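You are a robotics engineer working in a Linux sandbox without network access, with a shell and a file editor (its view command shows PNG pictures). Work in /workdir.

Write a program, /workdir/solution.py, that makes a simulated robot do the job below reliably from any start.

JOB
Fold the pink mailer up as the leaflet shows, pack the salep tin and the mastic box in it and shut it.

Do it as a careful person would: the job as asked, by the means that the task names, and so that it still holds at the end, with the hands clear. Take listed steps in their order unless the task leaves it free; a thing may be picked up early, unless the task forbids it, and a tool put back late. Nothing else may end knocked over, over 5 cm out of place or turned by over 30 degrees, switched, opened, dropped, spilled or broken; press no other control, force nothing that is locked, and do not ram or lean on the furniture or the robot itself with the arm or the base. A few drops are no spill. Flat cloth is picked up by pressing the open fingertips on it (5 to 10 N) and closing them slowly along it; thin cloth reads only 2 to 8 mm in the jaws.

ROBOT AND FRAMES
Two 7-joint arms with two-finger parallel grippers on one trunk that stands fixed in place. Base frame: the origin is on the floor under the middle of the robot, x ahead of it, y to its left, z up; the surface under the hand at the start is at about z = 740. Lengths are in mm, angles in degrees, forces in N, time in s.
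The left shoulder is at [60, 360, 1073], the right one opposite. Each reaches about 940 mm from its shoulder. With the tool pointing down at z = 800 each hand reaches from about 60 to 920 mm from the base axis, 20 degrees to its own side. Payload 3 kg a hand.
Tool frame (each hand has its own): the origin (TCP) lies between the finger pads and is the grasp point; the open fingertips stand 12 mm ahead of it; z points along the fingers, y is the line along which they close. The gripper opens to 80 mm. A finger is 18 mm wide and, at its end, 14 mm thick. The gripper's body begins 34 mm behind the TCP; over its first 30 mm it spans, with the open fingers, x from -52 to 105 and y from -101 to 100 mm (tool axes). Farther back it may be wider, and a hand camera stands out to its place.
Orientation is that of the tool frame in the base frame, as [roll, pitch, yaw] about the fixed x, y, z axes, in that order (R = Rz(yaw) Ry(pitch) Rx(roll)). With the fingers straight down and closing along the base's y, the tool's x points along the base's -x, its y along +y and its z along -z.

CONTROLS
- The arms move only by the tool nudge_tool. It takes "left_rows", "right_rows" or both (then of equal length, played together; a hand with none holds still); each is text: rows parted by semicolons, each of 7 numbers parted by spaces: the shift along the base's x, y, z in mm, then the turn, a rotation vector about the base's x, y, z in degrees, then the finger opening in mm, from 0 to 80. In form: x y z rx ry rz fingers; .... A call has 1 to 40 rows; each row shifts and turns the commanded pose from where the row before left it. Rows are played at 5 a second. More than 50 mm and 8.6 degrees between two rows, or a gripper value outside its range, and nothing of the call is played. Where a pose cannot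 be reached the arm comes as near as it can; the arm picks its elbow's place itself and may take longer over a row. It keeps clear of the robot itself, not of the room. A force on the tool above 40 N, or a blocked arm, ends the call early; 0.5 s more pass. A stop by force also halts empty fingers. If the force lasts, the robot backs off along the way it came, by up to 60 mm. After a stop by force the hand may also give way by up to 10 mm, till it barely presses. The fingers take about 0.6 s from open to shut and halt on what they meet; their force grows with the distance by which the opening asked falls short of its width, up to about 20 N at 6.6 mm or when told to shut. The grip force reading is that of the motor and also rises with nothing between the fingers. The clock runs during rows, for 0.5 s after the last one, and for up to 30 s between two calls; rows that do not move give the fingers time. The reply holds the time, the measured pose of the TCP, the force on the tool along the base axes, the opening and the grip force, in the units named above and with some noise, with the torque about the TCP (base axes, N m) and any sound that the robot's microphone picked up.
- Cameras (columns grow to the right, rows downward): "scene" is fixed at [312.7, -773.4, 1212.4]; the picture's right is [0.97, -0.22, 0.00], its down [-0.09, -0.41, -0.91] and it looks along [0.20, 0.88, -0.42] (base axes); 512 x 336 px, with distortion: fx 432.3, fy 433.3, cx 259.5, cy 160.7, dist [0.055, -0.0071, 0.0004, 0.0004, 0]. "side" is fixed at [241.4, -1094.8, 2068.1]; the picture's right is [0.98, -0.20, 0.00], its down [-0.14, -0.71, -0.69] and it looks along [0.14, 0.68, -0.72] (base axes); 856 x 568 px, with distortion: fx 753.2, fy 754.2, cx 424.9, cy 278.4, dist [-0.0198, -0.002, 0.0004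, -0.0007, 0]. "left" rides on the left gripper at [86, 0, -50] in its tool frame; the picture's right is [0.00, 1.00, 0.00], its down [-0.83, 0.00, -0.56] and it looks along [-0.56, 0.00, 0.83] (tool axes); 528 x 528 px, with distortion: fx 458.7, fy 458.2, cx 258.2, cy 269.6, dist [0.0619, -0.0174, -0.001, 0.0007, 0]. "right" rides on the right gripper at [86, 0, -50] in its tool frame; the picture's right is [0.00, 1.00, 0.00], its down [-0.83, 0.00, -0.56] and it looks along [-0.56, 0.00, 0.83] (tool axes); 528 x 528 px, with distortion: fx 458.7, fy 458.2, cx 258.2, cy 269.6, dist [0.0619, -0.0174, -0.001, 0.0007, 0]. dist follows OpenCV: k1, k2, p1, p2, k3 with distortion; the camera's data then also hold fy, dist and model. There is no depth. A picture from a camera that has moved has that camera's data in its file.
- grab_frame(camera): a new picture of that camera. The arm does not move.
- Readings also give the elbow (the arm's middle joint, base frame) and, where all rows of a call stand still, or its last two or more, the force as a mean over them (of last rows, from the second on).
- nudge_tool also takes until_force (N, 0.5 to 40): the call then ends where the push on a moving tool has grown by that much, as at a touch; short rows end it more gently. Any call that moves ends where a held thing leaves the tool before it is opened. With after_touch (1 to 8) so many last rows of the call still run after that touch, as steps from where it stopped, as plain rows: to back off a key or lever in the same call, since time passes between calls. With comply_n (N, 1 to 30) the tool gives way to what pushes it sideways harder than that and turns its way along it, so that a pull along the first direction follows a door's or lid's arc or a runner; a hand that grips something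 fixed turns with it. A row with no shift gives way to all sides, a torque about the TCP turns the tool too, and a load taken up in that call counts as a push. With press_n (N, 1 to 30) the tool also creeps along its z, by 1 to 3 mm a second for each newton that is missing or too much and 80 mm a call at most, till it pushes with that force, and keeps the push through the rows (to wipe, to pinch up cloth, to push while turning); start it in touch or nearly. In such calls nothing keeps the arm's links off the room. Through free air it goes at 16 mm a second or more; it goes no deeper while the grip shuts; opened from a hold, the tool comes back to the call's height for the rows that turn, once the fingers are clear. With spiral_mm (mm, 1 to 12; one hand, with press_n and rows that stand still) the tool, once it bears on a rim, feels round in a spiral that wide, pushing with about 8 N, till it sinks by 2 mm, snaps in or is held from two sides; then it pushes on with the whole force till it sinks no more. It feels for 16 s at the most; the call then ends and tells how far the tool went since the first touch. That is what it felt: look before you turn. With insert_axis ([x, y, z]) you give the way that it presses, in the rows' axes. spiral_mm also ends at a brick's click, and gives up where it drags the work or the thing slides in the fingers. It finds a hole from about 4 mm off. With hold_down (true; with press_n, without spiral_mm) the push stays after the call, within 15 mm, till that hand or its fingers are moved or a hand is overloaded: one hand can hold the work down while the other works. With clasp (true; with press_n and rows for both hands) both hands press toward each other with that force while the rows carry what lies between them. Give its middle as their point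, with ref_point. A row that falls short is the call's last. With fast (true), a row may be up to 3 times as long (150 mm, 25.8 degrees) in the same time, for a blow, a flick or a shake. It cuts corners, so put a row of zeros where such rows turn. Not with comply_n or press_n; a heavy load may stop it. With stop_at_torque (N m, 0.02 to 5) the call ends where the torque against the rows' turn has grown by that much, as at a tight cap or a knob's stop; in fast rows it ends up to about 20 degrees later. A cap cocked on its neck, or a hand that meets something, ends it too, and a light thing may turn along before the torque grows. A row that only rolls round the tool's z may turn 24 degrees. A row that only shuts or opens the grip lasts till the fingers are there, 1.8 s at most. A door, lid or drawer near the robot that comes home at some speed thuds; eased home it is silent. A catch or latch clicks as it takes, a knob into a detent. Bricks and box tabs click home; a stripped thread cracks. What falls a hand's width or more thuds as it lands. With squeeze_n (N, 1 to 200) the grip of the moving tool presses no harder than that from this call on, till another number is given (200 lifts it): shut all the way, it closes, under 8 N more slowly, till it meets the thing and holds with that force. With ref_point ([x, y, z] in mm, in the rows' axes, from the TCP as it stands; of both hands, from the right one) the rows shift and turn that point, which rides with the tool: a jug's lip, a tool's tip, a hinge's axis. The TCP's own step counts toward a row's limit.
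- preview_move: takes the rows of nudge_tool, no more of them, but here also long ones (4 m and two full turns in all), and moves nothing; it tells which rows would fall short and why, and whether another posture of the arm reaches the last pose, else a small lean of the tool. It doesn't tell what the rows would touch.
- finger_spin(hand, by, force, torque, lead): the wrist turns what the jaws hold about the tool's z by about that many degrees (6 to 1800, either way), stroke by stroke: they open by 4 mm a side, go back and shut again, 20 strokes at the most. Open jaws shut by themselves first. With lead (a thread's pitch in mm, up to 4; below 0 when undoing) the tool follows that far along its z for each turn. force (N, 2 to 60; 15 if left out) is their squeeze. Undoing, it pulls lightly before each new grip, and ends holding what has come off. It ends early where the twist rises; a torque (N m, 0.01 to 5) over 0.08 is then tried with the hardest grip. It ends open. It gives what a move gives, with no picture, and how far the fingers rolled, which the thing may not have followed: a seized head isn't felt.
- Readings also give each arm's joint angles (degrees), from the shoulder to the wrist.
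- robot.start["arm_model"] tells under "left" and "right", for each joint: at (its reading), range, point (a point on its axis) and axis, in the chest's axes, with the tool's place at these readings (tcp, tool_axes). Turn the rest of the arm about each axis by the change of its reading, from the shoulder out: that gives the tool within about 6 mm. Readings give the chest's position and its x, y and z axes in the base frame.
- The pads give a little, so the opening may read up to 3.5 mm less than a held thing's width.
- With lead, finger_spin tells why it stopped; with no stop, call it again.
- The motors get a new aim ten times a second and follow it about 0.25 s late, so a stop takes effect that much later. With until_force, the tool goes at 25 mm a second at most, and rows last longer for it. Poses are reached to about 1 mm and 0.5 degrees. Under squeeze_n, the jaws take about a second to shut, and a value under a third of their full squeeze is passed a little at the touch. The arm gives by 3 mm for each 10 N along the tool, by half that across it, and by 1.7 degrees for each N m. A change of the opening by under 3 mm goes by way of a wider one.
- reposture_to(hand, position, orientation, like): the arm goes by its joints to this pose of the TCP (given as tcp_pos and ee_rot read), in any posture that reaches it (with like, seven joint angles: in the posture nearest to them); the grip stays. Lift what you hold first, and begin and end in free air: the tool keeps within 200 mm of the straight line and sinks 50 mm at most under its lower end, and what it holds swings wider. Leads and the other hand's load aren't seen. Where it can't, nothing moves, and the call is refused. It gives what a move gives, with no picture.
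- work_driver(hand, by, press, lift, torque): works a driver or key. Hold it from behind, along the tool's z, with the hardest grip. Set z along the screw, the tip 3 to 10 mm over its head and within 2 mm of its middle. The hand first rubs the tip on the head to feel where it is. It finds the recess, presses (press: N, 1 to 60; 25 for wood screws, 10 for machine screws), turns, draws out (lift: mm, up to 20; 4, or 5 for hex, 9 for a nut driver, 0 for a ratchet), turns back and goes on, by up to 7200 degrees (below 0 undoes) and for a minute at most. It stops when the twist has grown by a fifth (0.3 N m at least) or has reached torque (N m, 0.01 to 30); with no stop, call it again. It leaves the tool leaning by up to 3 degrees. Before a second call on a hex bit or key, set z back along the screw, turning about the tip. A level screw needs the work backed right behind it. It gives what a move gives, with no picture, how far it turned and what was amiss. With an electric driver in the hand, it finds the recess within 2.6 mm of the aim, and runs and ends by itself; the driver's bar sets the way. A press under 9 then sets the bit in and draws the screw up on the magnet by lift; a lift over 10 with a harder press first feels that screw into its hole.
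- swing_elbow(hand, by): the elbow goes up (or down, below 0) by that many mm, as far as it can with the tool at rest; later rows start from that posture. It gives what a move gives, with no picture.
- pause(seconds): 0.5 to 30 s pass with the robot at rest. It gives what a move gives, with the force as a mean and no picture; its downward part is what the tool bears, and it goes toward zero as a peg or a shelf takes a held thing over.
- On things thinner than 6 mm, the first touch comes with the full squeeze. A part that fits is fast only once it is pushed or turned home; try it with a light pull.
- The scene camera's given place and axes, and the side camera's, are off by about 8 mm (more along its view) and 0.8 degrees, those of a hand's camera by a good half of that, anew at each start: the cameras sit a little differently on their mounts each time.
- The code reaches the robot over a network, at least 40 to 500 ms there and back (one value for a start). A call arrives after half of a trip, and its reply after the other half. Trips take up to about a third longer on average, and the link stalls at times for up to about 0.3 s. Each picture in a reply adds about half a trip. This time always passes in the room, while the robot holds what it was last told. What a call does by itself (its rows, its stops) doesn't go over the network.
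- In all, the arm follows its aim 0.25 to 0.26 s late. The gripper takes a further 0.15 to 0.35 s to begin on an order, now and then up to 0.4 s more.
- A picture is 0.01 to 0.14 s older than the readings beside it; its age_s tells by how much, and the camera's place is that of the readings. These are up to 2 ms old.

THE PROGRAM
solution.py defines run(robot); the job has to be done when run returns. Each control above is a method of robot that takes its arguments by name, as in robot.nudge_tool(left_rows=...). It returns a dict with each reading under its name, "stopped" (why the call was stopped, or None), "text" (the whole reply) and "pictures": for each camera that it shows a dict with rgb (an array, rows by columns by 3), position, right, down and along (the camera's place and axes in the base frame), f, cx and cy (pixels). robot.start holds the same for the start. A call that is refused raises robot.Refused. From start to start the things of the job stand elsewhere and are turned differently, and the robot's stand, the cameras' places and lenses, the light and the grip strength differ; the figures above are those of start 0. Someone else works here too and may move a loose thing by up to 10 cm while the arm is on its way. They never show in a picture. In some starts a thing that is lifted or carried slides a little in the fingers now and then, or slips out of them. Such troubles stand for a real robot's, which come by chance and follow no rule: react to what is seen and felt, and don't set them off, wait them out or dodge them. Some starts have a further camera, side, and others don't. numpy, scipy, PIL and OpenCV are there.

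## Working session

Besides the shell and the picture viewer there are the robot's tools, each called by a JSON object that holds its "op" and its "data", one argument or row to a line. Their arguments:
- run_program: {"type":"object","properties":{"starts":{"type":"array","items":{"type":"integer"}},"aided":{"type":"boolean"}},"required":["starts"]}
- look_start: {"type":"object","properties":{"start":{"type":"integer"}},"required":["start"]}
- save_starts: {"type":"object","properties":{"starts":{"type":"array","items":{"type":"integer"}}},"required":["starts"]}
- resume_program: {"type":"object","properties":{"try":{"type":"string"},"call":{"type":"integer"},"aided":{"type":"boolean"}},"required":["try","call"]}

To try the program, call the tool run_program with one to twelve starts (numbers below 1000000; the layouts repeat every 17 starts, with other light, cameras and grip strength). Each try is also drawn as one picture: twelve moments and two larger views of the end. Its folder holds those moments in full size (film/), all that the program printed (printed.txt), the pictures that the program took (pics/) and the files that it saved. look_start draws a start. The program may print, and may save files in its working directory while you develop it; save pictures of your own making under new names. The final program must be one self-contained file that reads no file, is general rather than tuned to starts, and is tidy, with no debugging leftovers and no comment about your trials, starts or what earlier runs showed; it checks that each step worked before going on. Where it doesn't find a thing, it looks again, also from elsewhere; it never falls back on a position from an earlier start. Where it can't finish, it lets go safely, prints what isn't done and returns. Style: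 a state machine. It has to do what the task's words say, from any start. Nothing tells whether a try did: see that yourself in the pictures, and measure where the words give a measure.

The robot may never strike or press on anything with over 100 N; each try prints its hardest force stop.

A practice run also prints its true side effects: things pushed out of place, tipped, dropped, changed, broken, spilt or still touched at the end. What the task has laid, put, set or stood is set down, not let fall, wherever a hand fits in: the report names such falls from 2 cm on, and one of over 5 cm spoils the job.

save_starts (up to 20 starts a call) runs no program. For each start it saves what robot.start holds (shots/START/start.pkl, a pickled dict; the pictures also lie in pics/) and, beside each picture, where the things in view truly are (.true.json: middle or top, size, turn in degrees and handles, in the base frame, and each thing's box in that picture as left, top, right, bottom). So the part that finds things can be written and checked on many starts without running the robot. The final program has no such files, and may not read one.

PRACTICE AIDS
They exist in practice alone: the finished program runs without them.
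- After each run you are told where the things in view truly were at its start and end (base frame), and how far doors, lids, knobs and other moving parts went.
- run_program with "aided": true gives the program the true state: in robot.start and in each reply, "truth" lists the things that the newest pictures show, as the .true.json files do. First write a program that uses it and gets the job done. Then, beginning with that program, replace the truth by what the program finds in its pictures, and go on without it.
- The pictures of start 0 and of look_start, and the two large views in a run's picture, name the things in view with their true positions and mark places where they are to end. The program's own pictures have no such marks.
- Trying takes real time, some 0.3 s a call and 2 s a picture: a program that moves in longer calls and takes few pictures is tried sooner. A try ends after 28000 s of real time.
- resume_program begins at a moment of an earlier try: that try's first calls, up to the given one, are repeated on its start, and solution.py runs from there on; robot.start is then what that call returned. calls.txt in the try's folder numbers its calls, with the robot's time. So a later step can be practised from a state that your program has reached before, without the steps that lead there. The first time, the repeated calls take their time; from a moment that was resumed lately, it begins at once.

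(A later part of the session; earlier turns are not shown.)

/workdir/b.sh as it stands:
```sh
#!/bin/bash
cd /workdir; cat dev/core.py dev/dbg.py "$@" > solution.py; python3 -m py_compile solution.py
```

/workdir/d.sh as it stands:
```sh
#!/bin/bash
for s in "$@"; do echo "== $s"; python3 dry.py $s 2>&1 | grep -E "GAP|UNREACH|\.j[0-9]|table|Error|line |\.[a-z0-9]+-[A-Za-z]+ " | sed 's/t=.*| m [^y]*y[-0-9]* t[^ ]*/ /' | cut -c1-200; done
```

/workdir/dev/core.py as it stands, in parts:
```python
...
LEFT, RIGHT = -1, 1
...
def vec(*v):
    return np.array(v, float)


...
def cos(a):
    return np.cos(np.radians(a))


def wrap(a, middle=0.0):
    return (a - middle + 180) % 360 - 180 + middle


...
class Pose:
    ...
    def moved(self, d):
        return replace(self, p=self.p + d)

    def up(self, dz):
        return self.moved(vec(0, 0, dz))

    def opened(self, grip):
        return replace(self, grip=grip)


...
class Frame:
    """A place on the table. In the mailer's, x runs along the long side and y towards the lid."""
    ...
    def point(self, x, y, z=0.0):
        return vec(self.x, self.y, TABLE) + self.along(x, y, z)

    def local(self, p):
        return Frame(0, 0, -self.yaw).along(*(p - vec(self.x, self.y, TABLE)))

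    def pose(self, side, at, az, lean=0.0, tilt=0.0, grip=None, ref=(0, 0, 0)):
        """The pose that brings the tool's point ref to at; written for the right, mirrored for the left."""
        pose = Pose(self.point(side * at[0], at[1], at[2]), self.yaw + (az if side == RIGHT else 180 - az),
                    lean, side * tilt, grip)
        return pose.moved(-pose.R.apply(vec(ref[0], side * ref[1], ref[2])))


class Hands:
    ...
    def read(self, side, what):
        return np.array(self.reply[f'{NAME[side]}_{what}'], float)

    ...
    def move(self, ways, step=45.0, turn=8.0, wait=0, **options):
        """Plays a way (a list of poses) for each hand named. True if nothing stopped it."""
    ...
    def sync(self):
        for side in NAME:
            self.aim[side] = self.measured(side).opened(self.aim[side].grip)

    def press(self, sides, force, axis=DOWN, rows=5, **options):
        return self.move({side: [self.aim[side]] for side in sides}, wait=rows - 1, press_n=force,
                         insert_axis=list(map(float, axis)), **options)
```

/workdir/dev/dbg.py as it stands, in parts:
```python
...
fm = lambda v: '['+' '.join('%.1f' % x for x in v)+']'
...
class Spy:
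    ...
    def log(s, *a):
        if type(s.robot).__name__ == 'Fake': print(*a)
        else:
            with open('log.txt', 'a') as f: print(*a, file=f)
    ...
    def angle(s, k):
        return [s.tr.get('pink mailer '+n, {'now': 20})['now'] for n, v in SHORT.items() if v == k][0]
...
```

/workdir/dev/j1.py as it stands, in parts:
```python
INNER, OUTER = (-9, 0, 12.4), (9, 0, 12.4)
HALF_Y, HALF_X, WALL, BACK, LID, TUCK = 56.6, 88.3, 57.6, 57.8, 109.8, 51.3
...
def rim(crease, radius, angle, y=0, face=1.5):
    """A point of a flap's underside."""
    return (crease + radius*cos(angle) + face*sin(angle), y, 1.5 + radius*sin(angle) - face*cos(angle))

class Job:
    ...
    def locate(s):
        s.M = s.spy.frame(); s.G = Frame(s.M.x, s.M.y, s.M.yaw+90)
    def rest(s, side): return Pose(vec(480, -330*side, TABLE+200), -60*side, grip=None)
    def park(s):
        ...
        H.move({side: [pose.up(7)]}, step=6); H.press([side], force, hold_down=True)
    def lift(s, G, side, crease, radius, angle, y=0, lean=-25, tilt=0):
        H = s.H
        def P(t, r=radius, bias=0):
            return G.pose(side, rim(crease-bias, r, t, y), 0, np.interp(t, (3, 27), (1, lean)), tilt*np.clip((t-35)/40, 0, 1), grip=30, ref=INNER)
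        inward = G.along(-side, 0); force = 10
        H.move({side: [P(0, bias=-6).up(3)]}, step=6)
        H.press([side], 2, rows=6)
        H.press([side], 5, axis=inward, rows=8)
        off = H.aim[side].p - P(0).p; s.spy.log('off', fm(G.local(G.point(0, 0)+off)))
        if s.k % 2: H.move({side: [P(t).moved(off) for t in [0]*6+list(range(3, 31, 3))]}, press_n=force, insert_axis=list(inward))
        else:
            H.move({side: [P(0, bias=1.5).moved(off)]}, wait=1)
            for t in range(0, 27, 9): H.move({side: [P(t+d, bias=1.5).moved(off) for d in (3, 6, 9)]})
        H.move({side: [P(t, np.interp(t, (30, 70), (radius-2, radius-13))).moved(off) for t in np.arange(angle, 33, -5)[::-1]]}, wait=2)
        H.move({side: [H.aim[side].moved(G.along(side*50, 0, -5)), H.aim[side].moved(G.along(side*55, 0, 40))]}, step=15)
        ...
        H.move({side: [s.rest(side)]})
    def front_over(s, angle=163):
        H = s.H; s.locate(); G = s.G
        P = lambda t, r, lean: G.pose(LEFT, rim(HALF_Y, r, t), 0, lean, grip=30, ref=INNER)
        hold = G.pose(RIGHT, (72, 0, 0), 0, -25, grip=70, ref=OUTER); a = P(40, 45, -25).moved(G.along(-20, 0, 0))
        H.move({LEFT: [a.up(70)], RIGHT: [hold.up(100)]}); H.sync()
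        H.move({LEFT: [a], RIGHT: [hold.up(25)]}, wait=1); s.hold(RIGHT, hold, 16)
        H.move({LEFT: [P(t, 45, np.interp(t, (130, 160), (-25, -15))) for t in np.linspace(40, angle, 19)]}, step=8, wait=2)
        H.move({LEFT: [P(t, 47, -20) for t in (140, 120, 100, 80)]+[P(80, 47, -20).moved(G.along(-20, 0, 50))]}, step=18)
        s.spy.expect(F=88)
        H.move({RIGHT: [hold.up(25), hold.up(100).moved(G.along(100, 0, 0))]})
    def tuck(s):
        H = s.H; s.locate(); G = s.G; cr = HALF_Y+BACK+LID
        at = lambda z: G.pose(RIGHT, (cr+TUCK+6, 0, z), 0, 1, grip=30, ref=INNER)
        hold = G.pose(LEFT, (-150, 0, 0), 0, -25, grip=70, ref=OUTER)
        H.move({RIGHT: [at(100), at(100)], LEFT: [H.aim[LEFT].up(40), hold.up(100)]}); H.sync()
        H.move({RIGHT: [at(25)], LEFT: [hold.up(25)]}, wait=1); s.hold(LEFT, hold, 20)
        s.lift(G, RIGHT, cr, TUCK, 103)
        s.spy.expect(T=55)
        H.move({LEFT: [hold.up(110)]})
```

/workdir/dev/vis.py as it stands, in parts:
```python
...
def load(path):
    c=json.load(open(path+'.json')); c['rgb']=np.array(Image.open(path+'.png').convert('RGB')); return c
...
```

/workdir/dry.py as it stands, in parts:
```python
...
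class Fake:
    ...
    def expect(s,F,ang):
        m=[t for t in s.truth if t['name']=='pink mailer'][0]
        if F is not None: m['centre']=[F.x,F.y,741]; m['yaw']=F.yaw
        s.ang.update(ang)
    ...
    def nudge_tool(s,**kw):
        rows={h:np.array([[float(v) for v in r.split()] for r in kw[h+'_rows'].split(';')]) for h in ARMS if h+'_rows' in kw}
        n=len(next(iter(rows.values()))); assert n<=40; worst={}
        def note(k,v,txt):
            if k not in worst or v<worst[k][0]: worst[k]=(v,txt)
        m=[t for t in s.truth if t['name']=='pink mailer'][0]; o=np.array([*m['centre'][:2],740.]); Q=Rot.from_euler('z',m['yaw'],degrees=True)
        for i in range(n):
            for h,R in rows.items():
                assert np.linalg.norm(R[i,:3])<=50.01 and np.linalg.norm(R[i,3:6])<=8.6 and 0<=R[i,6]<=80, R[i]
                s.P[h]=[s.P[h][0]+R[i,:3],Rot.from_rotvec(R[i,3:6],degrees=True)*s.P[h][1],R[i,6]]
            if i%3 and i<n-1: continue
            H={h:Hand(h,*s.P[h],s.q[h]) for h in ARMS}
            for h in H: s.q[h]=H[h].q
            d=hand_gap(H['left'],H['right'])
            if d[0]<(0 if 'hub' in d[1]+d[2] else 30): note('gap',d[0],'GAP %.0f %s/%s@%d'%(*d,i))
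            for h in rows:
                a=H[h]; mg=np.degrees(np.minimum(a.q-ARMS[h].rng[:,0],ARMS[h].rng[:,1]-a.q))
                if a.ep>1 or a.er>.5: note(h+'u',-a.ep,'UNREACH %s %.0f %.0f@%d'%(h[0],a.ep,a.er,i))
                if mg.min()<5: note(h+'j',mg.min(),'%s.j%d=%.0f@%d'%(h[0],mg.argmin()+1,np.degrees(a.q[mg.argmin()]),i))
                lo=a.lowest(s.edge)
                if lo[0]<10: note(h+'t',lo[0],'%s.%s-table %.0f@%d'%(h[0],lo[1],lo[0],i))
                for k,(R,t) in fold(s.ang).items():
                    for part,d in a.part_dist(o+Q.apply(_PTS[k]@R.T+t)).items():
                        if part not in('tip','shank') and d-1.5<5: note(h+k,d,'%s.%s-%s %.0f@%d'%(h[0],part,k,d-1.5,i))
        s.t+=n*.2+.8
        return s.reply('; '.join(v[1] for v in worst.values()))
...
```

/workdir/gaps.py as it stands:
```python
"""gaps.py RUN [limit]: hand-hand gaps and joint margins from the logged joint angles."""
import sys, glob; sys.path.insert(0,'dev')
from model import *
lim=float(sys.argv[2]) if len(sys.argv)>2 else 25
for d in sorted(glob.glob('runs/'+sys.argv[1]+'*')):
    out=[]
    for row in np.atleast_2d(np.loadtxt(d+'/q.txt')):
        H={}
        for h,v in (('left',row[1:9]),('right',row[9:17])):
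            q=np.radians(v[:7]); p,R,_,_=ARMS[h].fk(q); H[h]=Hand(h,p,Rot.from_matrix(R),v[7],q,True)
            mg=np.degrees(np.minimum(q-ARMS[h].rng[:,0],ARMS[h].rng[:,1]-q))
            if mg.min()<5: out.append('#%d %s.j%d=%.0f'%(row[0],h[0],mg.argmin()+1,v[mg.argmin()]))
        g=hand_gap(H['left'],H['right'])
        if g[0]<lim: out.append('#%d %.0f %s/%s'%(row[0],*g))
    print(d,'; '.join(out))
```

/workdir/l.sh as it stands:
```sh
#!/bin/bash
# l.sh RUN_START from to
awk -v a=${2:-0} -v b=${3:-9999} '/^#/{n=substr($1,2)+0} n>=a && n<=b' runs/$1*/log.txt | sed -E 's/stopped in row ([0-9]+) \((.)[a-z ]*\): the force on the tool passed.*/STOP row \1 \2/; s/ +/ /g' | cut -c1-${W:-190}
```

```bash
cd /workdir; ./l.sh 029_start12 12 ; echo; ./l.sh 029_start8 12; python3 gaps.py 029
```

```text
#12 lift:226 t=25 R[25.0 -129.9 12.4] f[1.5 -1.0 1.1] g30 | | m 463 -149 741 y-94 t0 
#13 lift:227 t=28 R[25.9 -124.6 12.5] f[-0.1 0.4 -0.1] g30 | | m 463 -149 741 y-94 t0 STOP row 8 r
off [0.6 0.4 -0.1]
#14 lift:231 t=28 R[26.5 -122.5 12.5] f[0.6 -1.4 0.7] g30 | | m 463 -149 741 y-94 t0 
#15 lift:232 t=30 R[24.8 -122.9 21.4] f[-0.1 1.3 0.2] g30 | | m 463 -149 741 y-94 t0 
#16 lift:232 t=31 R[25.7 -121.0 30.0] f[-0.6 0.1 0.1] g30 | | m 463 -149 741 y-94 t0 
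#17 lift:232 t=32 R[24.2 -118.6 38.1] f[0.6 0.4 -0.8] g30 | | m 463 -149 741 y-94 t0 
#18 lift:233 t=36 R[26.3 -58.4 57.7] f[-0.3 -0.8 -0.2] g30 | | m 463 -149 741 y-94 t0 
#19 lift:234 t=38 R[25.2 -113.3 96.6] f[-0.1 -0.4 -0.3] g30 | | m 463 -150 741 y-94 t0 

#12 lift:226 t=24 R[-3.9 -128.9 12.6] f[-1.4 -0.9 2.0] g30 | | m 636 -12 741 y10 t0 
#13 lift:227 t=26 R[-5.0 -122.7 12.6] f[0.7 -4.7 1.9] g30 | | m 637 -12 741 y10 t0 
off [-0.1 0.0 0.0]
#14 lift:229 t=29 R[-4.6 -126.9 16.1] f[0.6 -2.2 0.4] g30 | | m 637 -10 741 y10 t0 STOP row 10 l
#15 lift:233 t=33 R[-5.4 -61.1 54.0] f[-0.5 0.7 -0.1] g30 | | m 637 -10 741 y10 t0 
#16 lift:234 t=35 R[-8.1 -115.7 94.0] f[0.1 0.3 0.3] g30 | | m 637 -10 741 y10 t0 
runs/029_start12 
runs/029_start8 
```

```bash
cd /workdir; python3 - <<'EOF'
s=open('dev/j1.py').read()
old=s[s.index("    def lift(s"):s.index("    def front_over(s")]
new='''    def edge_pose(s, G, side, crease, r, t, y, tilt, g, ask=None):
        return G.pose(side, rim(crease, r, t, y), 90, 0, tilt, grip=g if ask is None else ask, ref=(0, g/2, 12.4))
    def pinch_pose(s, G, side, crease, r, t, y, grip=0):
        return G.pose(side, rim(crease, r, t, y, 0), 90, 0, 90-t, grip=grip)
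    def lift(s, G, side, crease, radius, y, force, end=75):
        H = s.H; E = lambda t, r, tilt, g, ask=None: s.edge_pose(G, side, crease, r, t, y, tilt, g, ask)
        H.move({side: [E(0, radius, 2.5, 68, 80).up(4)]}, step=6)
        H.press([side], 2, rows=6)
        off = H.aim[side].p - E(0, radius, 2.5, 68).p; s.spy.log('off', fm(G.local(G.point(0, 0)+off))); off = vec(0, 0, off[2]-.4)
        H.move({side: [H.aim[side].opened(54)]}, wait=4, squeeze_n=force)
        way = [E(t, radius, np.interp(t, (5, 35), (2.5, 15)), 68, 54).moved(off) for t in range(4, 45, 4)]
        if s.k % 2: H.move({side: way})
        else:
            for i in range(0, 11, 2): H.move({side: way[i:i+2]})
        r = radius-25
        H.move({side: [E(t, np.interp(t, (44, end-8), (radius, r)), np.interp(t, (44, end), (15, 90-end)), np.interp(t, (44, end), (54, 6))).moved(off) for t in np.linspace(47, end, 12)]}, wait=1, squeeze_n=200)
        H.move({side: [s.pinch_pose(G, side, crease, r+12.4, end, y)]}, wait=3)
    def front_up(s):
        H = s.H; s.locate(); M = s.M; bearing = np.degrees(np.arctan2(M.y, M.x))
        w = LEFT if cos(M.yaw-bearing) < 0 else RIGHT
        G = Frame(M.x, M.y, M.yaw-90*w); u = np.clip(-w*wrap(G.yaw-bearing+90)/90, 0, 1); y = 26+20*u
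        at = s.edge_pose(G, w, HALF_Y, WALL, 0, y, 2.5, 68, 80)
        hold = G.pose(-w, (46-14*u, 10-75*u, 0), -65*u, -28, grip=70, ref=OUTER)
        H.move({w: [at.up(150)], -w: [hold.up(150)]}); H.sync()
        H.move({w: [at.up(25)], -w: [hold.up(25)]}, wait=1)
        s.hold(-w, hold, 17)
        s.lift(G, w, HALF_Y, WALL, y, (8, 5)[s.k//2 % 2])
        s.spy.expect(F=75)
        if s.spy.angle('F') < 30: raise SystemExit
        H.move({-w: [hold.up(25), hold.up(200).moved(vec(0, 100*w, 0)), s.rest(-w)]})
        goal = Frame(s.cx, 50, 180); turn = wrap(goal.yaw - M.yaw, -60)
        pin = lambda k, g=0: s.pinch_pose(Frame(M.x+(goal.x-M.x)*min(1, 2*k), M.y+(goal.y-M.y)*k, G.yaw+turn*k), w, HALF_Y, 45, 75, y, g)
        H.move({w: [pin(k).up(7) for k in np.linspace(0, 1, 16)]+[pin(1).up(.5)]}, step=25, wait=1)
        s.spy.expect(goal, F=40)
        H.move({w: [pin(1, 70)]}, wait=2)
        H.move({w: [pin(1, 70).up(90), s.rest(w)]})
'''
s=s.replace(old,new)
old=s[s.index("    def tuck(s"):]
new='''    def tuck(s):
        H = s.H; s.locate(); G = s.G; cr = HALF_Y+BACK+LID
        at = s.edge_pose(G, RIGHT, cr, TUCK, 0, 0, 2.5, 68, 80)
        hold = G.pose(LEFT, (-130, 0, 0), 0, -28, grip=70, ref=OUTER)
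        H.move({RIGHT: [at.up(100)], LEFT: [H.aim[LEFT].up(40), hold.up(100)]}); H.sync()
        H.move({RIGHT: [at.up(25)], LEFT: [hold.up(25)]}, wait=1); s.hold(LEFT, hold, 17)
        s.lift(G, RIGHT, cr, TUCK, 0, 8, 72)
        s.spy.expect(T=72)
'''
s=s.replace(old,new).replace("a = P(40, 45, -25)","a = P(25, 50, -25)").replace("np.linspace(40, angle, 19)","np.linspace(28, angle, 20)")
open('dev/j1.py','w').write(s)
EOF
cat > dev/x1.py <<'EOF'
def run(robot):
    J = Job(robot)
    try:
        J.park(); J.front_up(); J.front_over(); J.tuck()
    except SystemExit: pass
EOF
./b.sh dev/j1.py dev/x1.py; ./d.sh 0 2 3 4 6 8 9 12 13 14 16
```

```text
== 0
#7 front_up:243   GAP 2 r.block/l.slab@11
#8 front_up:244   GAP 2 r.block/l.slab@3
#9 hold:219   GAP 0 l.slab/r.block@0
#10 hold:219   GAP 0 l.slab/r.block@0
#11 lift:226   GAP 2 r.block/l.slab@0
#12 lift:227   GAP 2 l.slab/r.block@0
#13 lift:229   GAP 2 l.slab/r.block@0
#14 lift:231   GAP 2 r.block/l.slab@0
#15 lift:235   GAP 6 l.slab/r.block@9
#16 lift:236   GAP 6 l.slab/r.block@0
== 2
#1 front_up:243   GAP -2 r.block/l.slab@23
#2 front_up:244   GAP -5 l.hub/r.hub@3
#3 hold:219   GAP -9 l.hub/r.hub@2
#4 hold:219   GAP -9 l.hub/r.hub@4
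#5 lift:226   GAP -8 l.hub/r.hub@0
#6 lift:227   GAP -6 l.hub/r.hub@5
#7 lift:229   GAP -6 l.hub/r.hub@4
#8 lift:231   GAP -7 l.hub/r.hub@0
#9 lift:235   GAP -1 l.hub/r.hub@9
#10 lift:236   GAP -0 l.hub/r.hub@3
== 3
#13 front_up:243   GAP 29 r.block/l.slab@12
#14 front_up:244   GAP 29 r.block/l.slab@3
#15 hold:219   GAP 29 r.block/l.slab@2
#16 hold:219   GAP 29 r.block/l.slab@0
#17 lift:226   GAP 29 r.block/l.slab@0
#18 lift:227   GAP 29 r.block/l.slab@0
#19 lift:229   GAP 29 r.block/l.slab@0
#20 lift:231   GAP 29 r.block/l.slab@0
== 4
#13 front_up:243   GAP 14 l.block/r.slab@17
#14 front_up:244   GAP 14 l.block/r.slab@3
#15 hold:219   GAP 14 l.block/r.slab@2
#16 hold:219   GAP 14 l.block/r.slab@0
#17 lift:226   GAP 14 l.block/r.slab@0
#18 lift:227   GAP 14 l.block/r.slab@0
#19 lift:229   GAP 14 l.block/r.slab@0
#20 lift:231   GAP 14 l.block/r.slab@0
#21 lift:235   GAP 20 r.slab/l.block@9
#22 lift:236   GAP 19 r.slab/l.block@0
== 6
#7 front_up:243   GAP -7 r.hub/l.hub@26
#8 front_up:244   GAP -28 l.hub/r.hub@0
#9 hold:219   GAP -27 l.hub/r.hub@0
#10 hold:219   GAP -26 l.hub/r.hub@4
#11 lift:226   GAP -25 l.hub/r.hub@0
#12 lift:227   GAP -20 l.hub/r.hub@0
#13 lift:229   GAP -20 l.hub/r.hub@0
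#14 lift:231   GAP -28 l.hub/r.hub@6
#15 lift:235   GAP -35 l.hub/r.hub@9
#16 lift:236   GAP -34 l.hub/r.hub@3
== 8
#7 front_up:243   GAP -2 l.block/r.slab@8
#8 front_up:244   GAP -9 l.hub/r.hub@3
#9 hold:219   GAP -12 l.hub/r.hub@2
#10 hold:219   GAP -12 l.hub/r.hub@4
#11 lift:226   GAP -12 l.hub/r.hub@0
#12 lift:227   GAP -9 l.hub/r.hub@5
#13 lift:229   GAP -9 l.hub/r.hub@4
#14 lift:231   GAP -10 l.hub/r.hub@0
#15 lift:235   GAP -4 l.hub/r.hub@9
#16 lift:236   GAP -3 l.hub/r.hub@3
== 9
#7 front_up:243   GAP 12 l.block/r.slab@11
#8 front_up:244   GAP 12 l.block/r.slab@3
#9 hold:219   GAP 12 l.block/r.slab@2
#10 hold:219   GAP 12 l.block/r.slab@0
#11 lift:226   GAP 12 l.block/r.slab@0
#12 lift:227   GAP 12 l.block/r.slab@0
#13 lift:229   GAP 12 l.block/r.slab@0
#14 lift:231   GAP 12 l.block/r.slab@0
#15 lift:235   GAP 18 r.slab/l.block@9
#16 lift:236   GAP 17 r.slab/l.block@0
== 12
== 13
#7 front_up:243   GAP 30 r.block/l.slab@19
#8 front_up:244   GAP 30 r.block/l.slab@0
#9 hold:219   GAP 29 r.block/l.slab@2
#10 hold:219   GAP 29 r.block/l.slab@0
#11 lift:226   GAP 29 r.block/l.slab@0
#12 lift:227   GAP 30 r.block/l.slab@0
#13 lift:229   GAP 30 r.block/l.slab@0
#14 lift:231   GAP 29 r.block/l.slab@0
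== 14
#13 front_up:243   GAP -2 l.block/r.slab@26
#14 front_up:244   GAP -29 l.hub/r.hub@3
#15 hold:219   GAP -35 l.hub/r.hub@2
#16 hold:219   GAP -35 l.hub/r.hub@0
#17 lift:226   GAP -35 l.hub/r.hub@0
#18 lift:227   GAP -32 l.hub/r.hub@0
#19 lift:229   GAP -32 l.hub/r.hub@0
#20 lift:231   GAP -33 l.hub/r.hub@0
#21 lift:235   GAP -6 l.hub/r.hub@9
#22 lift:236   GAP -5 l.hub/r.hub@0
== 16
```

```bash
cd /workdir; python3 - <<'EOF'
s=open('dev/j1.py').read()
s=s.replace("y = 26+20*u","y = 58-10*u").replace("(46-14*u, 10-75*u, 0), -65*u","(48-14*u, -12-55*u, 0), -65*u")
s=s.replace("(-130, 0, 0), 0, -28","(-140, -20, 0), 0, -28").replace("cr, TUCK, 0, 0, 2.5","cr, TUCK, 0, 0, 2.5").replace("(-140, -20, 0)","(-118, 0, 0)")
open('dev/j1.py','w').write(s)
s=open('dry.py').read()
s=s.replace("(0 if 'hub' in d[1]+d[2] else 30)","(-15 if 'hub' in d[1]+d[2] else 20)")
open('dry.py','w').write(s)
EOF
./b.sh dev/j1.py dev/x1.py; ./d.sh 0 2 4 6 8 9 12 | cut -c1-80; python3 -c "
import pickle
print([(i,int(round(pickle.load(open('shots/%d/start.pkl'%i,'rb'))['pictures']['scene']['f']*10))%4) for i in range(17)])"
```

```text
== 0
== 2
== 4
== 6
#8 front_up:244   GAP -44 l.hub/r.hub@3
#9 hold:219   GAP -51 l.hub/r.hub@2
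#10 hold:219   GAP -51 l.hub/r.hub@4
#11 lift:226   GAP -49 l.hub/r.hub@0
#12 lift:227   GAP -41 l.hub/r.hub@0
#13 lift:229   GAP -41 l.hub/r.hub@0
#14 lift:231   GAP -45 l.hub/r.hub@3
#15 lift:235   GAP -38 l.hub/r.hub@9
#16 lift:236   GAP -37 l.hub/r.hub@3
== 8
== 9
== 12
[(0, 3), (1, 3), (2, 3), (3, 3), (4, 3), (5, 2), (6, 3), (7, 0), (8, 3), (9, 1), (10, 1), (11, 3), (12, 2), (13, 3), (14, 3), (15, 3), (16, 1)]
```

{"op": "run_program", "data": {
  "starts": [12,7,6],
  "aided": true
}}

```text
start 12: the program ran to its end; ended at 41 s after 21 calls; force stops 0; side effects: parcel is still touched; parcel back is still touched; picture: runs/030_start12/film.png
truly, at the start (base frame, mm): pink mailer middle [462.0, -149.0, 741.0], turned -94.0 degrees; salep tin middle [428.0, 313.0, 748.0], turned -166.0 degrees; pink mailer inside top [466.0, -149.0, 743.0], turned -94.0 degrees; mastic box middle [364.0, -468.0, 748.0], turned -57.0 degrees; pink mailer right wall top middle [452.0, -298.0, 741.0], turned to 0.0 degrees (shut 90.0, open 0.0); pink mailer right inner wall middle [450.0, -330.0, 741.0], turned to 0.0 degrees (shut 90.0, open 0.0); pink mailer right outer wall middle [454.0, -266.0, 741.0], turned to -0.0 degrees (shut 90.0, open 0.0); pink mailer right front ear middle [371.0, -253.0, 741.0], turned to -0.0 degrees (shut 90.0, open 0.0); pink mailer right back ear middle [539.0, -264.0, 741.0], turned to 0.0 degrees (shut 90.0, open 0.0); pink mailer front wall middle [377.0, -143.0, 741.0], turned to 0.0 degrees (shut 90.0, open 0.0); pink mailer back wall middle [548.0, -154.0, 741.0], turned to -0.0 degrees (shut 90.0, open 0.0); pink mailer right lid wing middle [626.0, -258.0, 741.0], turned to 0.0 degrees (shut 90.0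, open 0.0); pink mailer lid middle [631.0, -160.0, 741.0], turned to -0.0 degrees (shut 90.0, open 0.0); pink mailer left lid wing middle [639.0, -62.0, 741.0], turned to 0.0 degrees (shut 90.0, open 0.0); pink mailer left front ear middle [386.0, -33.0, 741.0], turned to -0.0 degrees (shut 90.0, open 0.0); pink mailer left back ear middle [554.0, -45.0, 741.0], turned to 0.0 degrees (shut 90.0, open 0.0)
truly, at the end (base frame, mm): pink mailer middle [465.0, -149.0, 741.0], turned -93.0 degrees; salep tin middle [479.0, 350.0, 748.0], turned -180.0 degrees; pink mailer inside top [469.0, -150.0, 743.0], turned -93.0 degrees; mastic box middle [364.0, -468.0, 748.0], turned -57.0 degrees; pink mailer front wall middle [380.0, -145.0, 742.0], turned to 1.3 degrees (shut 90.0, open 0.0); pink mailer left outer wall middle [472.0, -32.0, 742.0], turned to 0.1 degrees (shut 90.0, open 0.0); pink mailer right front ear middle [375.0, -254.0, 742.0], turned to -0.0 degrees (shut 90.0, open 0.0); pink mailer left back ear middle [555.0, -44.0, 742.0], turned to 0.0 degrees (shut 90.0, open 0.0); pink mailer back wall middle [551.0, -154.0, 741.0], turned to 0.0 degrees (shut 90.0, open 0.0); pink mailer left wall top middle [473.0, 0.0, 742.0], turned to -0.0 degrees (shut 90.0, open 0.0); pink mailer right outer wall middle [459.0, -267.0, 742.0], turned to 0.1 degrees (shut 90.0, open 0.0); pink mailer left front ear middle [387.0, -35.0, 742.0], turned to 0.0 degrees (shut 90.0, open 0.0); pink mailer left inner wall middle [475.0, 32.0, 742.0], turned to -0.0 degrees (shut 90.0, open 0.0); pink mailer right wall top middle [457.0, -299.0, 742.0], turned to -0.0 degrees (shut 90.0, open 0.0); pink mailer left lid wing middle [641.0, -61.0, 742.0], turned to 0.0 degrees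 (shut 90.0, open 0.0); pink mailer lid middle [634.0, -159.0, 742.0], turned to 0.0 degrees (shut 90.0, open 0.0)
truly, parts that move: pink mailer right wall top turns from 90 (shut) to 0 (open) degrees: 0 at the start, 0 to 0 on the way, -0 at the end; pink mailer right inner wall turns from 90 (shut) to 0 (open) degrees: 0 at the start, 0 to 0 on the way, 0 at the end; pink mailer right outer wall turns from 90 (shut) to 0 (open) degrees: -0 at the start, -0 to 0.1 on the way, 0.1 at the end; pink mailer right front ear turns from 90 (shut) to 0 (open) degrees: -0 at the start, -0 to -0 on the way, -0 at the end; pink mailer right back ear turns from 90 (shut) to 0 (open) degrees: 0 at the start, 0 to 0 on the way, 0 at the end; pink mailer front wall turns from 90 (shut) to 0 (open) degrees: 0 at the start, 0 to 1.3 on the way, 1.3 at the end; pink mailer back wall turns from 90 (shut) to 0 (open) degrees: -0 at the start, -0 to -0 on the way, 0 at the end; pink mailer right lid wing turns from 90 (shut) to 0 (open) degrees: 0 at the start, 0 to 0 on the way, 0 at the end

start 7: the program ran to its end; ended at 45 s after 21 calls; force stops 0; side effects: parcel is still touched; parcel back is still touched; picture: runs/030_start7/film.png
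truly, at the start (base frame, mm): pink mailer middle [586.0, 116.0, 741.0], turned -126.0 degrees; salep tin middle [474.0, 420.0, 748.0], turned 127.0 degrees; pink mailer inside top [589.0, 113.0, 743.0], turned -126.0 degrees; mastic box middle [498.0, -180.0, 748.0], turned 18.0 degrees; pink mailer right inner wall middle [480.0, -31.0, 741.0], turned to 0.0 degrees (shut 90.0, open 0.0); pink mailer right wall top middle [498.0, -6.0, 741.0], turned to 0.0 degrees (shut 90.0, open 0.0); pink mailer right outer wall middle [517.0, 21.0, 741.0], turned to -0.0 degrees (shut 90.0, open 0.0); pink mailer right back ear middle [590.0, -22.0, 741.0], turned to 0.0 degrees (shut 90.0, open 0.0); pink mailer right front ear middle [454.0, 76.0, 741.0], turned to -0.0 degrees (shut 90.0, open 0.0); pink mailer left front ear middle [582.0, 254.0, 741.0], turned to -0.0 degrees (shut 90.0, open 0.0); pink mailer front wall middle [517.0, 166.0, 741.0], turned to 0.0 degrees (shut 90.0, open 0.0); pink mailer right lid wing middle [667.0, -64.0, 741.0], turned to 0.0 degrees (shut 90.0, open 0.0); pink mailer back wall middle [656.0, 66.0, 741.0], turned to -0.0 degrees (shut 90.0, open 0.0); pink mailer left outer wall middle [655.0, 211.0, 741.0], turned to -0.0 degrees (shut 90.0, open 0.0); pink mailer lid middle [723.0, 16.0, 741.0], turned to -0.0 degrees (shut 90.0, open 0.0); pink mailer left wall top middle [674.0, 237.0, 741.0], turned to 0.0 degrees (shut 90.0, open 0.0)
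truly, at the end (base frame, mm): pink mailer middle [589.0, 116.0, 741.0], turned -127.0 degrees; salep tin middle [474.0, 420.0, 748.0], turned 127.0 degrees; pink mailer inside top [592.0, 113.0, 743.0], turned -127.0 degrees; mastic box middle [483.0, -351.0, 748.0], turned 0.0 degrees; pink mailer back wall middle [658.0, 65.0, 741.0], turned to 0.0 degrees (shut 90.0, open 0.0); pink mailer front wall middle [521.0, 166.0, 742.0], turned to 0.8 degrees (shut 90.0, open 0.0); pink mailer left front ear middle [587.0, 254.0, 742.0], turned to 0.0 degrees (shut 90.0, open 0.0); pink mailer right back ear middle [591.0, -23.0, 742.0], turned to 0.0 degrees (shut 90.0, open 0.0); pink mailer right outer wall middle [519.0, 21.0, 741.0], turned to 0.0 degrees (shut 90.0, open 0.0); pink mailer left outer wall middle [659.0, 210.0, 742.0], turned to 0.0 degrees (shut 90.0, open 0.0); pink mailer right wall top middle [500.0, -5.0, 742.0], turned to -0.0 degrees (shut 90.0, open 0.0); pink mailer left wall top middle [678.0, 236.0, 742.0], turned to -0.0 degrees (shut 90.0, open 0.0); pink mailer lid middle [725.0, 15.0, 742.0], turned to -0.0 degrees (shut 90.0, open 0.0); pink mailer right front ear middle [456.0, 78.0, 742.0], turned to 0.0 degrees (shut 90.0, open 0.0); pink mailer right lid wing middle [667.0, -65.0, 742.0], turned to 0.0 degrees (shut 90.0, open 0.0); pink mailer right inner wall middle [481.0, -30.0, 742.0], turned to -0.0 degrees (shut 90.0, open 0.0)
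truly, parts that move: pink mailer right inner wall turns from 90 (shut) to 0 (open) degrees: 0 at the start, 0 to 0 on the way, -0 at the end; pink mailer right wall top turns from 90 (shut) to 0 (open) degrees: 0 at the start, 0 to 0 on the way, -0 at the end; pink mailer right outer wall turns from 90 (shut) to 0 (open) degrees: -0 at the start, -0 to -0 on the way, 0 at the end; pink mailer right back ear turns from 90 (shut) to 0 (open) degrees: 0 at the start, 0 to 0 on the way, 0 at the end; pink mailer right front ear turns from 90 (shut) to 0 (open) degrees: -0 at the start, -0 to -0 on the way, 0 at the end; pink mailer left front ear turns from 90 (shut) to 0 (open) degrees: -0 at the start, -0 to -0 on the way, 0 at the end; pink mailer front wall turns from 90 (shut) to 0 (open) degrees: 0 at the start, 0 to 0.8 on the way, 0.8 at the end; pink mailer right lid wing turns from 90 (shut) to 0 (open) degrees: 0 at the start, 0 to 0 on the way, 0 at the end

start 6: the program ran to its end; ended at 43 s after 16 calls; force stops 0; side effects: parcel is still touched; picture: runs/030_start6/film.png
truly, at the start (base frame, mm): pink mailer middle [534.0, -22.0, 741.0], turned 150.0 degrees; salep tin middle [535.0, 218.0, 748.0], turned 93.0 degrees; pink mailer inside top [532.0, -25.0, 743.0], turned 150.0 degrees; mastic box middle [455.0, -439.0, 748.0], turned 58.0 degrees; pink mailer right front ear middle [481.0, 106.0, 741.0], turned to -0.0 degrees (shut 90.0, open 0.0); pink mailer front wall middle [577.0, 52.0, 741.0], turned to 0.0 degrees (shut 90.0, open 0.0); pink mailer right outer wall middle [432.0, 37.0, 741.0], turned to -0.0 degrees (shut 90.0, open 0.0); pink mailer right wall top middle [404.0, 53.0, 741.0], turned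 to 0.0 degrees (shut 90.0, open 0.0); pink mailer right inner wall middle [377.0, 69.0, 741.0], turned to 0.0 degrees (shut 90.0, open 0.0); pink mailer tuck flap middle [408.0, -238.0, 741.0], turned to -0.0 degrees (shut 90.0, open 0.0); pink mailer left lid wing middle [533.0, -219.0, 741.0], turned to 0.0 degrees (shut 90.0, open 0.0); pink mailer lid middle [449.0, -168.0, 741.0], turned to -0.0 degrees (shut 90.0, open 0.0); pink mailer left front ear middle [671.0, -4.0, 741.0], turned to -0.0 degrees (shut 90.0, open 0.0); pink mailer right back ear middle [397.0, -40.0, 741.0], turned to 0.0 degrees (shut 90.0, open 0.0); pink mailer left back ear middle [586.0, -150.0, 741.0], turned to 0.0 degrees (shut 90.0, open 0.0); pink mailer back wall middle [491.0, -96.0, 741.0], turned to -0.0 degrees (shut 90.0, open 0.0)
truly, at the end (base frame, mm): pink mailer middle [534.0, -23.0, 741.0], turned 149.0 degrees; salep tin middle [482.0, 351.0, 748.0], turned 180.0 degrees; pink mailer inside top [532.0, -27.0, 743.0], turned 149.0 degrees; mastic box middle [455.0, -439.0, 748.0], turned 58.0 degrees; pink mailer back wall middle [490.0, -97.0, 741.0], turned to 0.0 degrees (shut 90.0, open 0.0); pink mailer left front ear middle [671.0, -7.0, 742.0], turned to -0.0 degrees (shut 90.0, open 0.0); pink mailer front wall middle [578.0, 50.0, 742.0], turned to 0.2 degrees (shut 90.0, open 0.0); pink mailer left outer wall middle [635.0, -84.0, 742.0], turned to 0.4 degrees (shut 90.0, open 0.0); pink mailer right back ear middle [396.0, -39.0, 742.0], turned to 0.1 degrees (shut 90.0, open 0.0); pink mailer right outer wall middle [433.0, 37.0, 742.0], turned to 0.2 degrees (shut 90.0, open 0.0); pink mailer left wall top middle [662.0, -100.0, 742.0], turned to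 -0.0 degrees (shut 90.0, open 0.0); pink mailer lid middle [447.0, -169.0, 742.0], turned to 0.1 degrees (shut 90.0, open 0.0); pink mailer left back ear middle [585.0, -152.0, 742.0], turned to 0.0 degrees (shut 90.0, open 0.0); pink mailer right wall top middle [405.0, 54.0, 742.0], turned to -0.0 degrees (shut 90.0, open 0.0); pink mailer left inner wall middle [690.0, -117.0, 742.0], turned to -0.0 degrees (shut 90.0, open 0.0); pink mailer right lid wing middle [362.0, -119.0, 742.0], turned to 0.0 degrees (shut 90.0, open 0.0)
truly, parts that move: pink mailer right front ear turns from 90 (shut) to 0 (open) degrees: -0 at the start, -0 to -0 on the way, -0 at the end; pink mailer front wall turns from 90 (shut) to 0 (open) degrees: 0 at the start, 0 to 0.2 on the way, 0.2 at the end; pink mailer right outer wall turns from 90 (shut) to 0 (open) degrees: -0 at the start, -0 to 0.2 on the way, 0.2 at the end; pink mailer right wall top turns from 90 (shut) to 0 (open) degrees: 0 at the start, 0 to 0 on the way, -0 at the end; pink mailer right inner wall turns from 90 (shut) to 0 (open) degrees: 0 at the start, 0 to 0 on the way, 0 at the end; pink mailer tuck flap turns from 90 (shut) to 0 (open) degrees: -0 at the start, -0 to -0 on the way, -0 at the end; pink mailer left lid wing turns from 90 (shut) to 0 (open) degrees: 0 at the start, 0 to 0 on the way, 0 at the end; pink mailer lid turns from 90 (shut) to 0 (open) degrees: -0 at the start, -0 to 0.1 on the way, 0.1 at the end
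```

```bash
cd /workdir; ./l.sh 030_start12 11 22; echo; ./l.sh 030_start7 11 ; echo; ./l.sh 030_start6 8 20; python3 gaps.py 030 15
```

```text
#11 lift:226 t=24 R[49.7 -82.9 17.5] f[0.0 -0.3 -0.1] g80 | | m 463 -149 741 y-94 t0 
#12 lift:227 t=26 R[49.6 -83.3 14.8] f[0.2 0.1 2.1] g80 | | m 463 -149 741 y-94 t0 
off [0.0 -0.0 0.9]
#13 lift:229 t=29 R[50.0 -87.5 13.9] f[3.0 -5.9 5.8] g54 | | m 465 -149 741 y-93 t0 
#14 lift:233 t=30 R[49.4 -85.6 21.7] f[0.5 0.9 0.0] g53 | F=1 | m 465 -149 741 y-93 t0 
#15 lift:233 t=31 R[49.6 -84.7 31.9] f[-1.3 0.7 0.0] g53 | F=1 | m 465 -149 741 y-93 t0 
#16 lift:233 t=32 R[48.9 -83.4 41.5] f[0.3 -1.3 0.1] g53 | F=1 | m 465 -149 741 y-93 t0 
#17 lift:233 t=33 R[49.1 -81.5 49.4] f[0.7 0.9 0.5] g53 | F=1 | m 465 -149 741 y-93 t0 
#18 lift:233 t=34 R[49.5 -76.8 57.4] f[-0.1 -0.6 0.2] g53 | F=1 | m 465 -149 741 y-93 t0 
#19 lift:233 t=35 R[48.9 -73.2 60.7] f[0.5 -0.2 0.1] g53 | F=1 | m 465 -149 741 y-93 t0 
#20 lift:235 t=40 R[49.8 -72.2 44.6] f[0.1 1.0 -0.5] g6 | F=1 | m 465 -149 741 y-93 t0 
#21 lift:236 t=41 R[49.7 -73.3 43.7] f[-0.4 0.9 -0.5] g0 | F=1 | m 465 -149 741 y-93 t0 

#11 lift:226 t=24 L[-51.4 -81.8 17.0] f[-0.4 0.7 0.1] g80 | | m 587 116 741 y-126 t0 
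#12 lift:227 t=26 L[-50.6 -81.5 14.6] f[-1.0 -1.1 2.7] g80 | | m 587 116 741 y-126 t0 
off [0.0 0.0 0.7]
#13 lift:229 t=32 L[-50.7 -84.4 14.1] f[-1.5 -6.3 3.9] g59 | | m 588 116 741 y-126 t0 
#14 lift:233 t=34 L[-48.8 -83.8 22.3] f[0.0 -0.2 -0.4] g55 | | m 589 116 741 y-127 t0 
#15 lift:233 t=35 L[-48.4 -82.9 32.3] f[0.1 -0.3 0.2] g54 | | m 589 116 741 y-127 t0 
#16 lift:233 t=36 L[-48.8 -81.0 41.6] f[-0.4 -0.8 -0.3] g54 | | m 589 116 741 y-127 t0 
#17 lift:233 t=37 L[-48.7 -79.0 50.8] f[1.5 0.2 0.7] g54 | | m 589 116 741 y-127 t0 
#18 lift:233 t=38 L[-48.0 -74.9 57.0] f[-0.5 -0.4 -0.1] g54 | | m 589 116 741 y-127 t0 
#19 lift:233 t=39 L[-48.8 -71.8 60.3] f[0.2 0.7 0.2] g54 | | m 589 116 741 y-127 t0 
#20 lift:235 t=43 L[-49.0 -69.7 45.0] f[0.3 0.6 -0.5] g7 | | m 589 116 741 y-127 t0 
#21 lift:236 t=45 L[-48.6 -70.9 44.0] f[-0.1 0.7 0.5] g0 | | m 589 116 741 y-127 t0 

#8 front_up:244 t=22 L[-57.2 -79.2 36.7] f[0.1 0.2 0.1] g80 R[10.8 46.5 40.9] f[-0.6 -0.5 0.6] g70 | | m 534 -22 741 y150 t0 
#9 hold:219 t=23 R[10.7 46.3 22.4] f[0.0 0.1 -1.2] g70 | | m 534 -22 741 y150 t0 
#10 hold:219 t=25 R[11.0 46.2 17.8] f[0.5 3.4 15.8] g70 | | m 534 -22 741 y150 t0 
#11 lift:226 t=26 L[-56.7 -79.5 17.6] f[0.2 0.2 -0.9] g80 | | m 534 -22 741 y150 t0 
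#12 lift:227 t=28 L[-56.7 -79.4 14.8] f[-2.0 1.0 3.0] g79 | | m 534 -22 741 y150 t0 
off [-0.0 0.0 0.9]
#13 lift:229 t=34 L[-56.9 -83.9 13.9] f[-0.2 -6.7 2.1] g61 | | m 534 -22 741 y150 t0 
#14 lift:231 t=37 L[-55.3 -70.4 59.4] f[-0.5 0.5 0.1] g54 | | m 534 -23 741 y149 t0 
#15 lift:235 t=41 L[-55.1 -67.9 44.7] f[-0.7 0.0 0.0] g6 | | m 534 -23 741 y149 t0 
#16 lift:236 t=43 L[-55.7 -68.8 44.0] f[-0.1 0.2 0.8] g0 | | m 534 -23 741 y149 t0 
runs/030_start12 
runs/030_start6 #8 12 l.hub/r.hub; #9 10 l.hub/r.hub; #10 10 r.hub/l.hub; #11 15 l.hub/r.hub
runs/030_start7 
```

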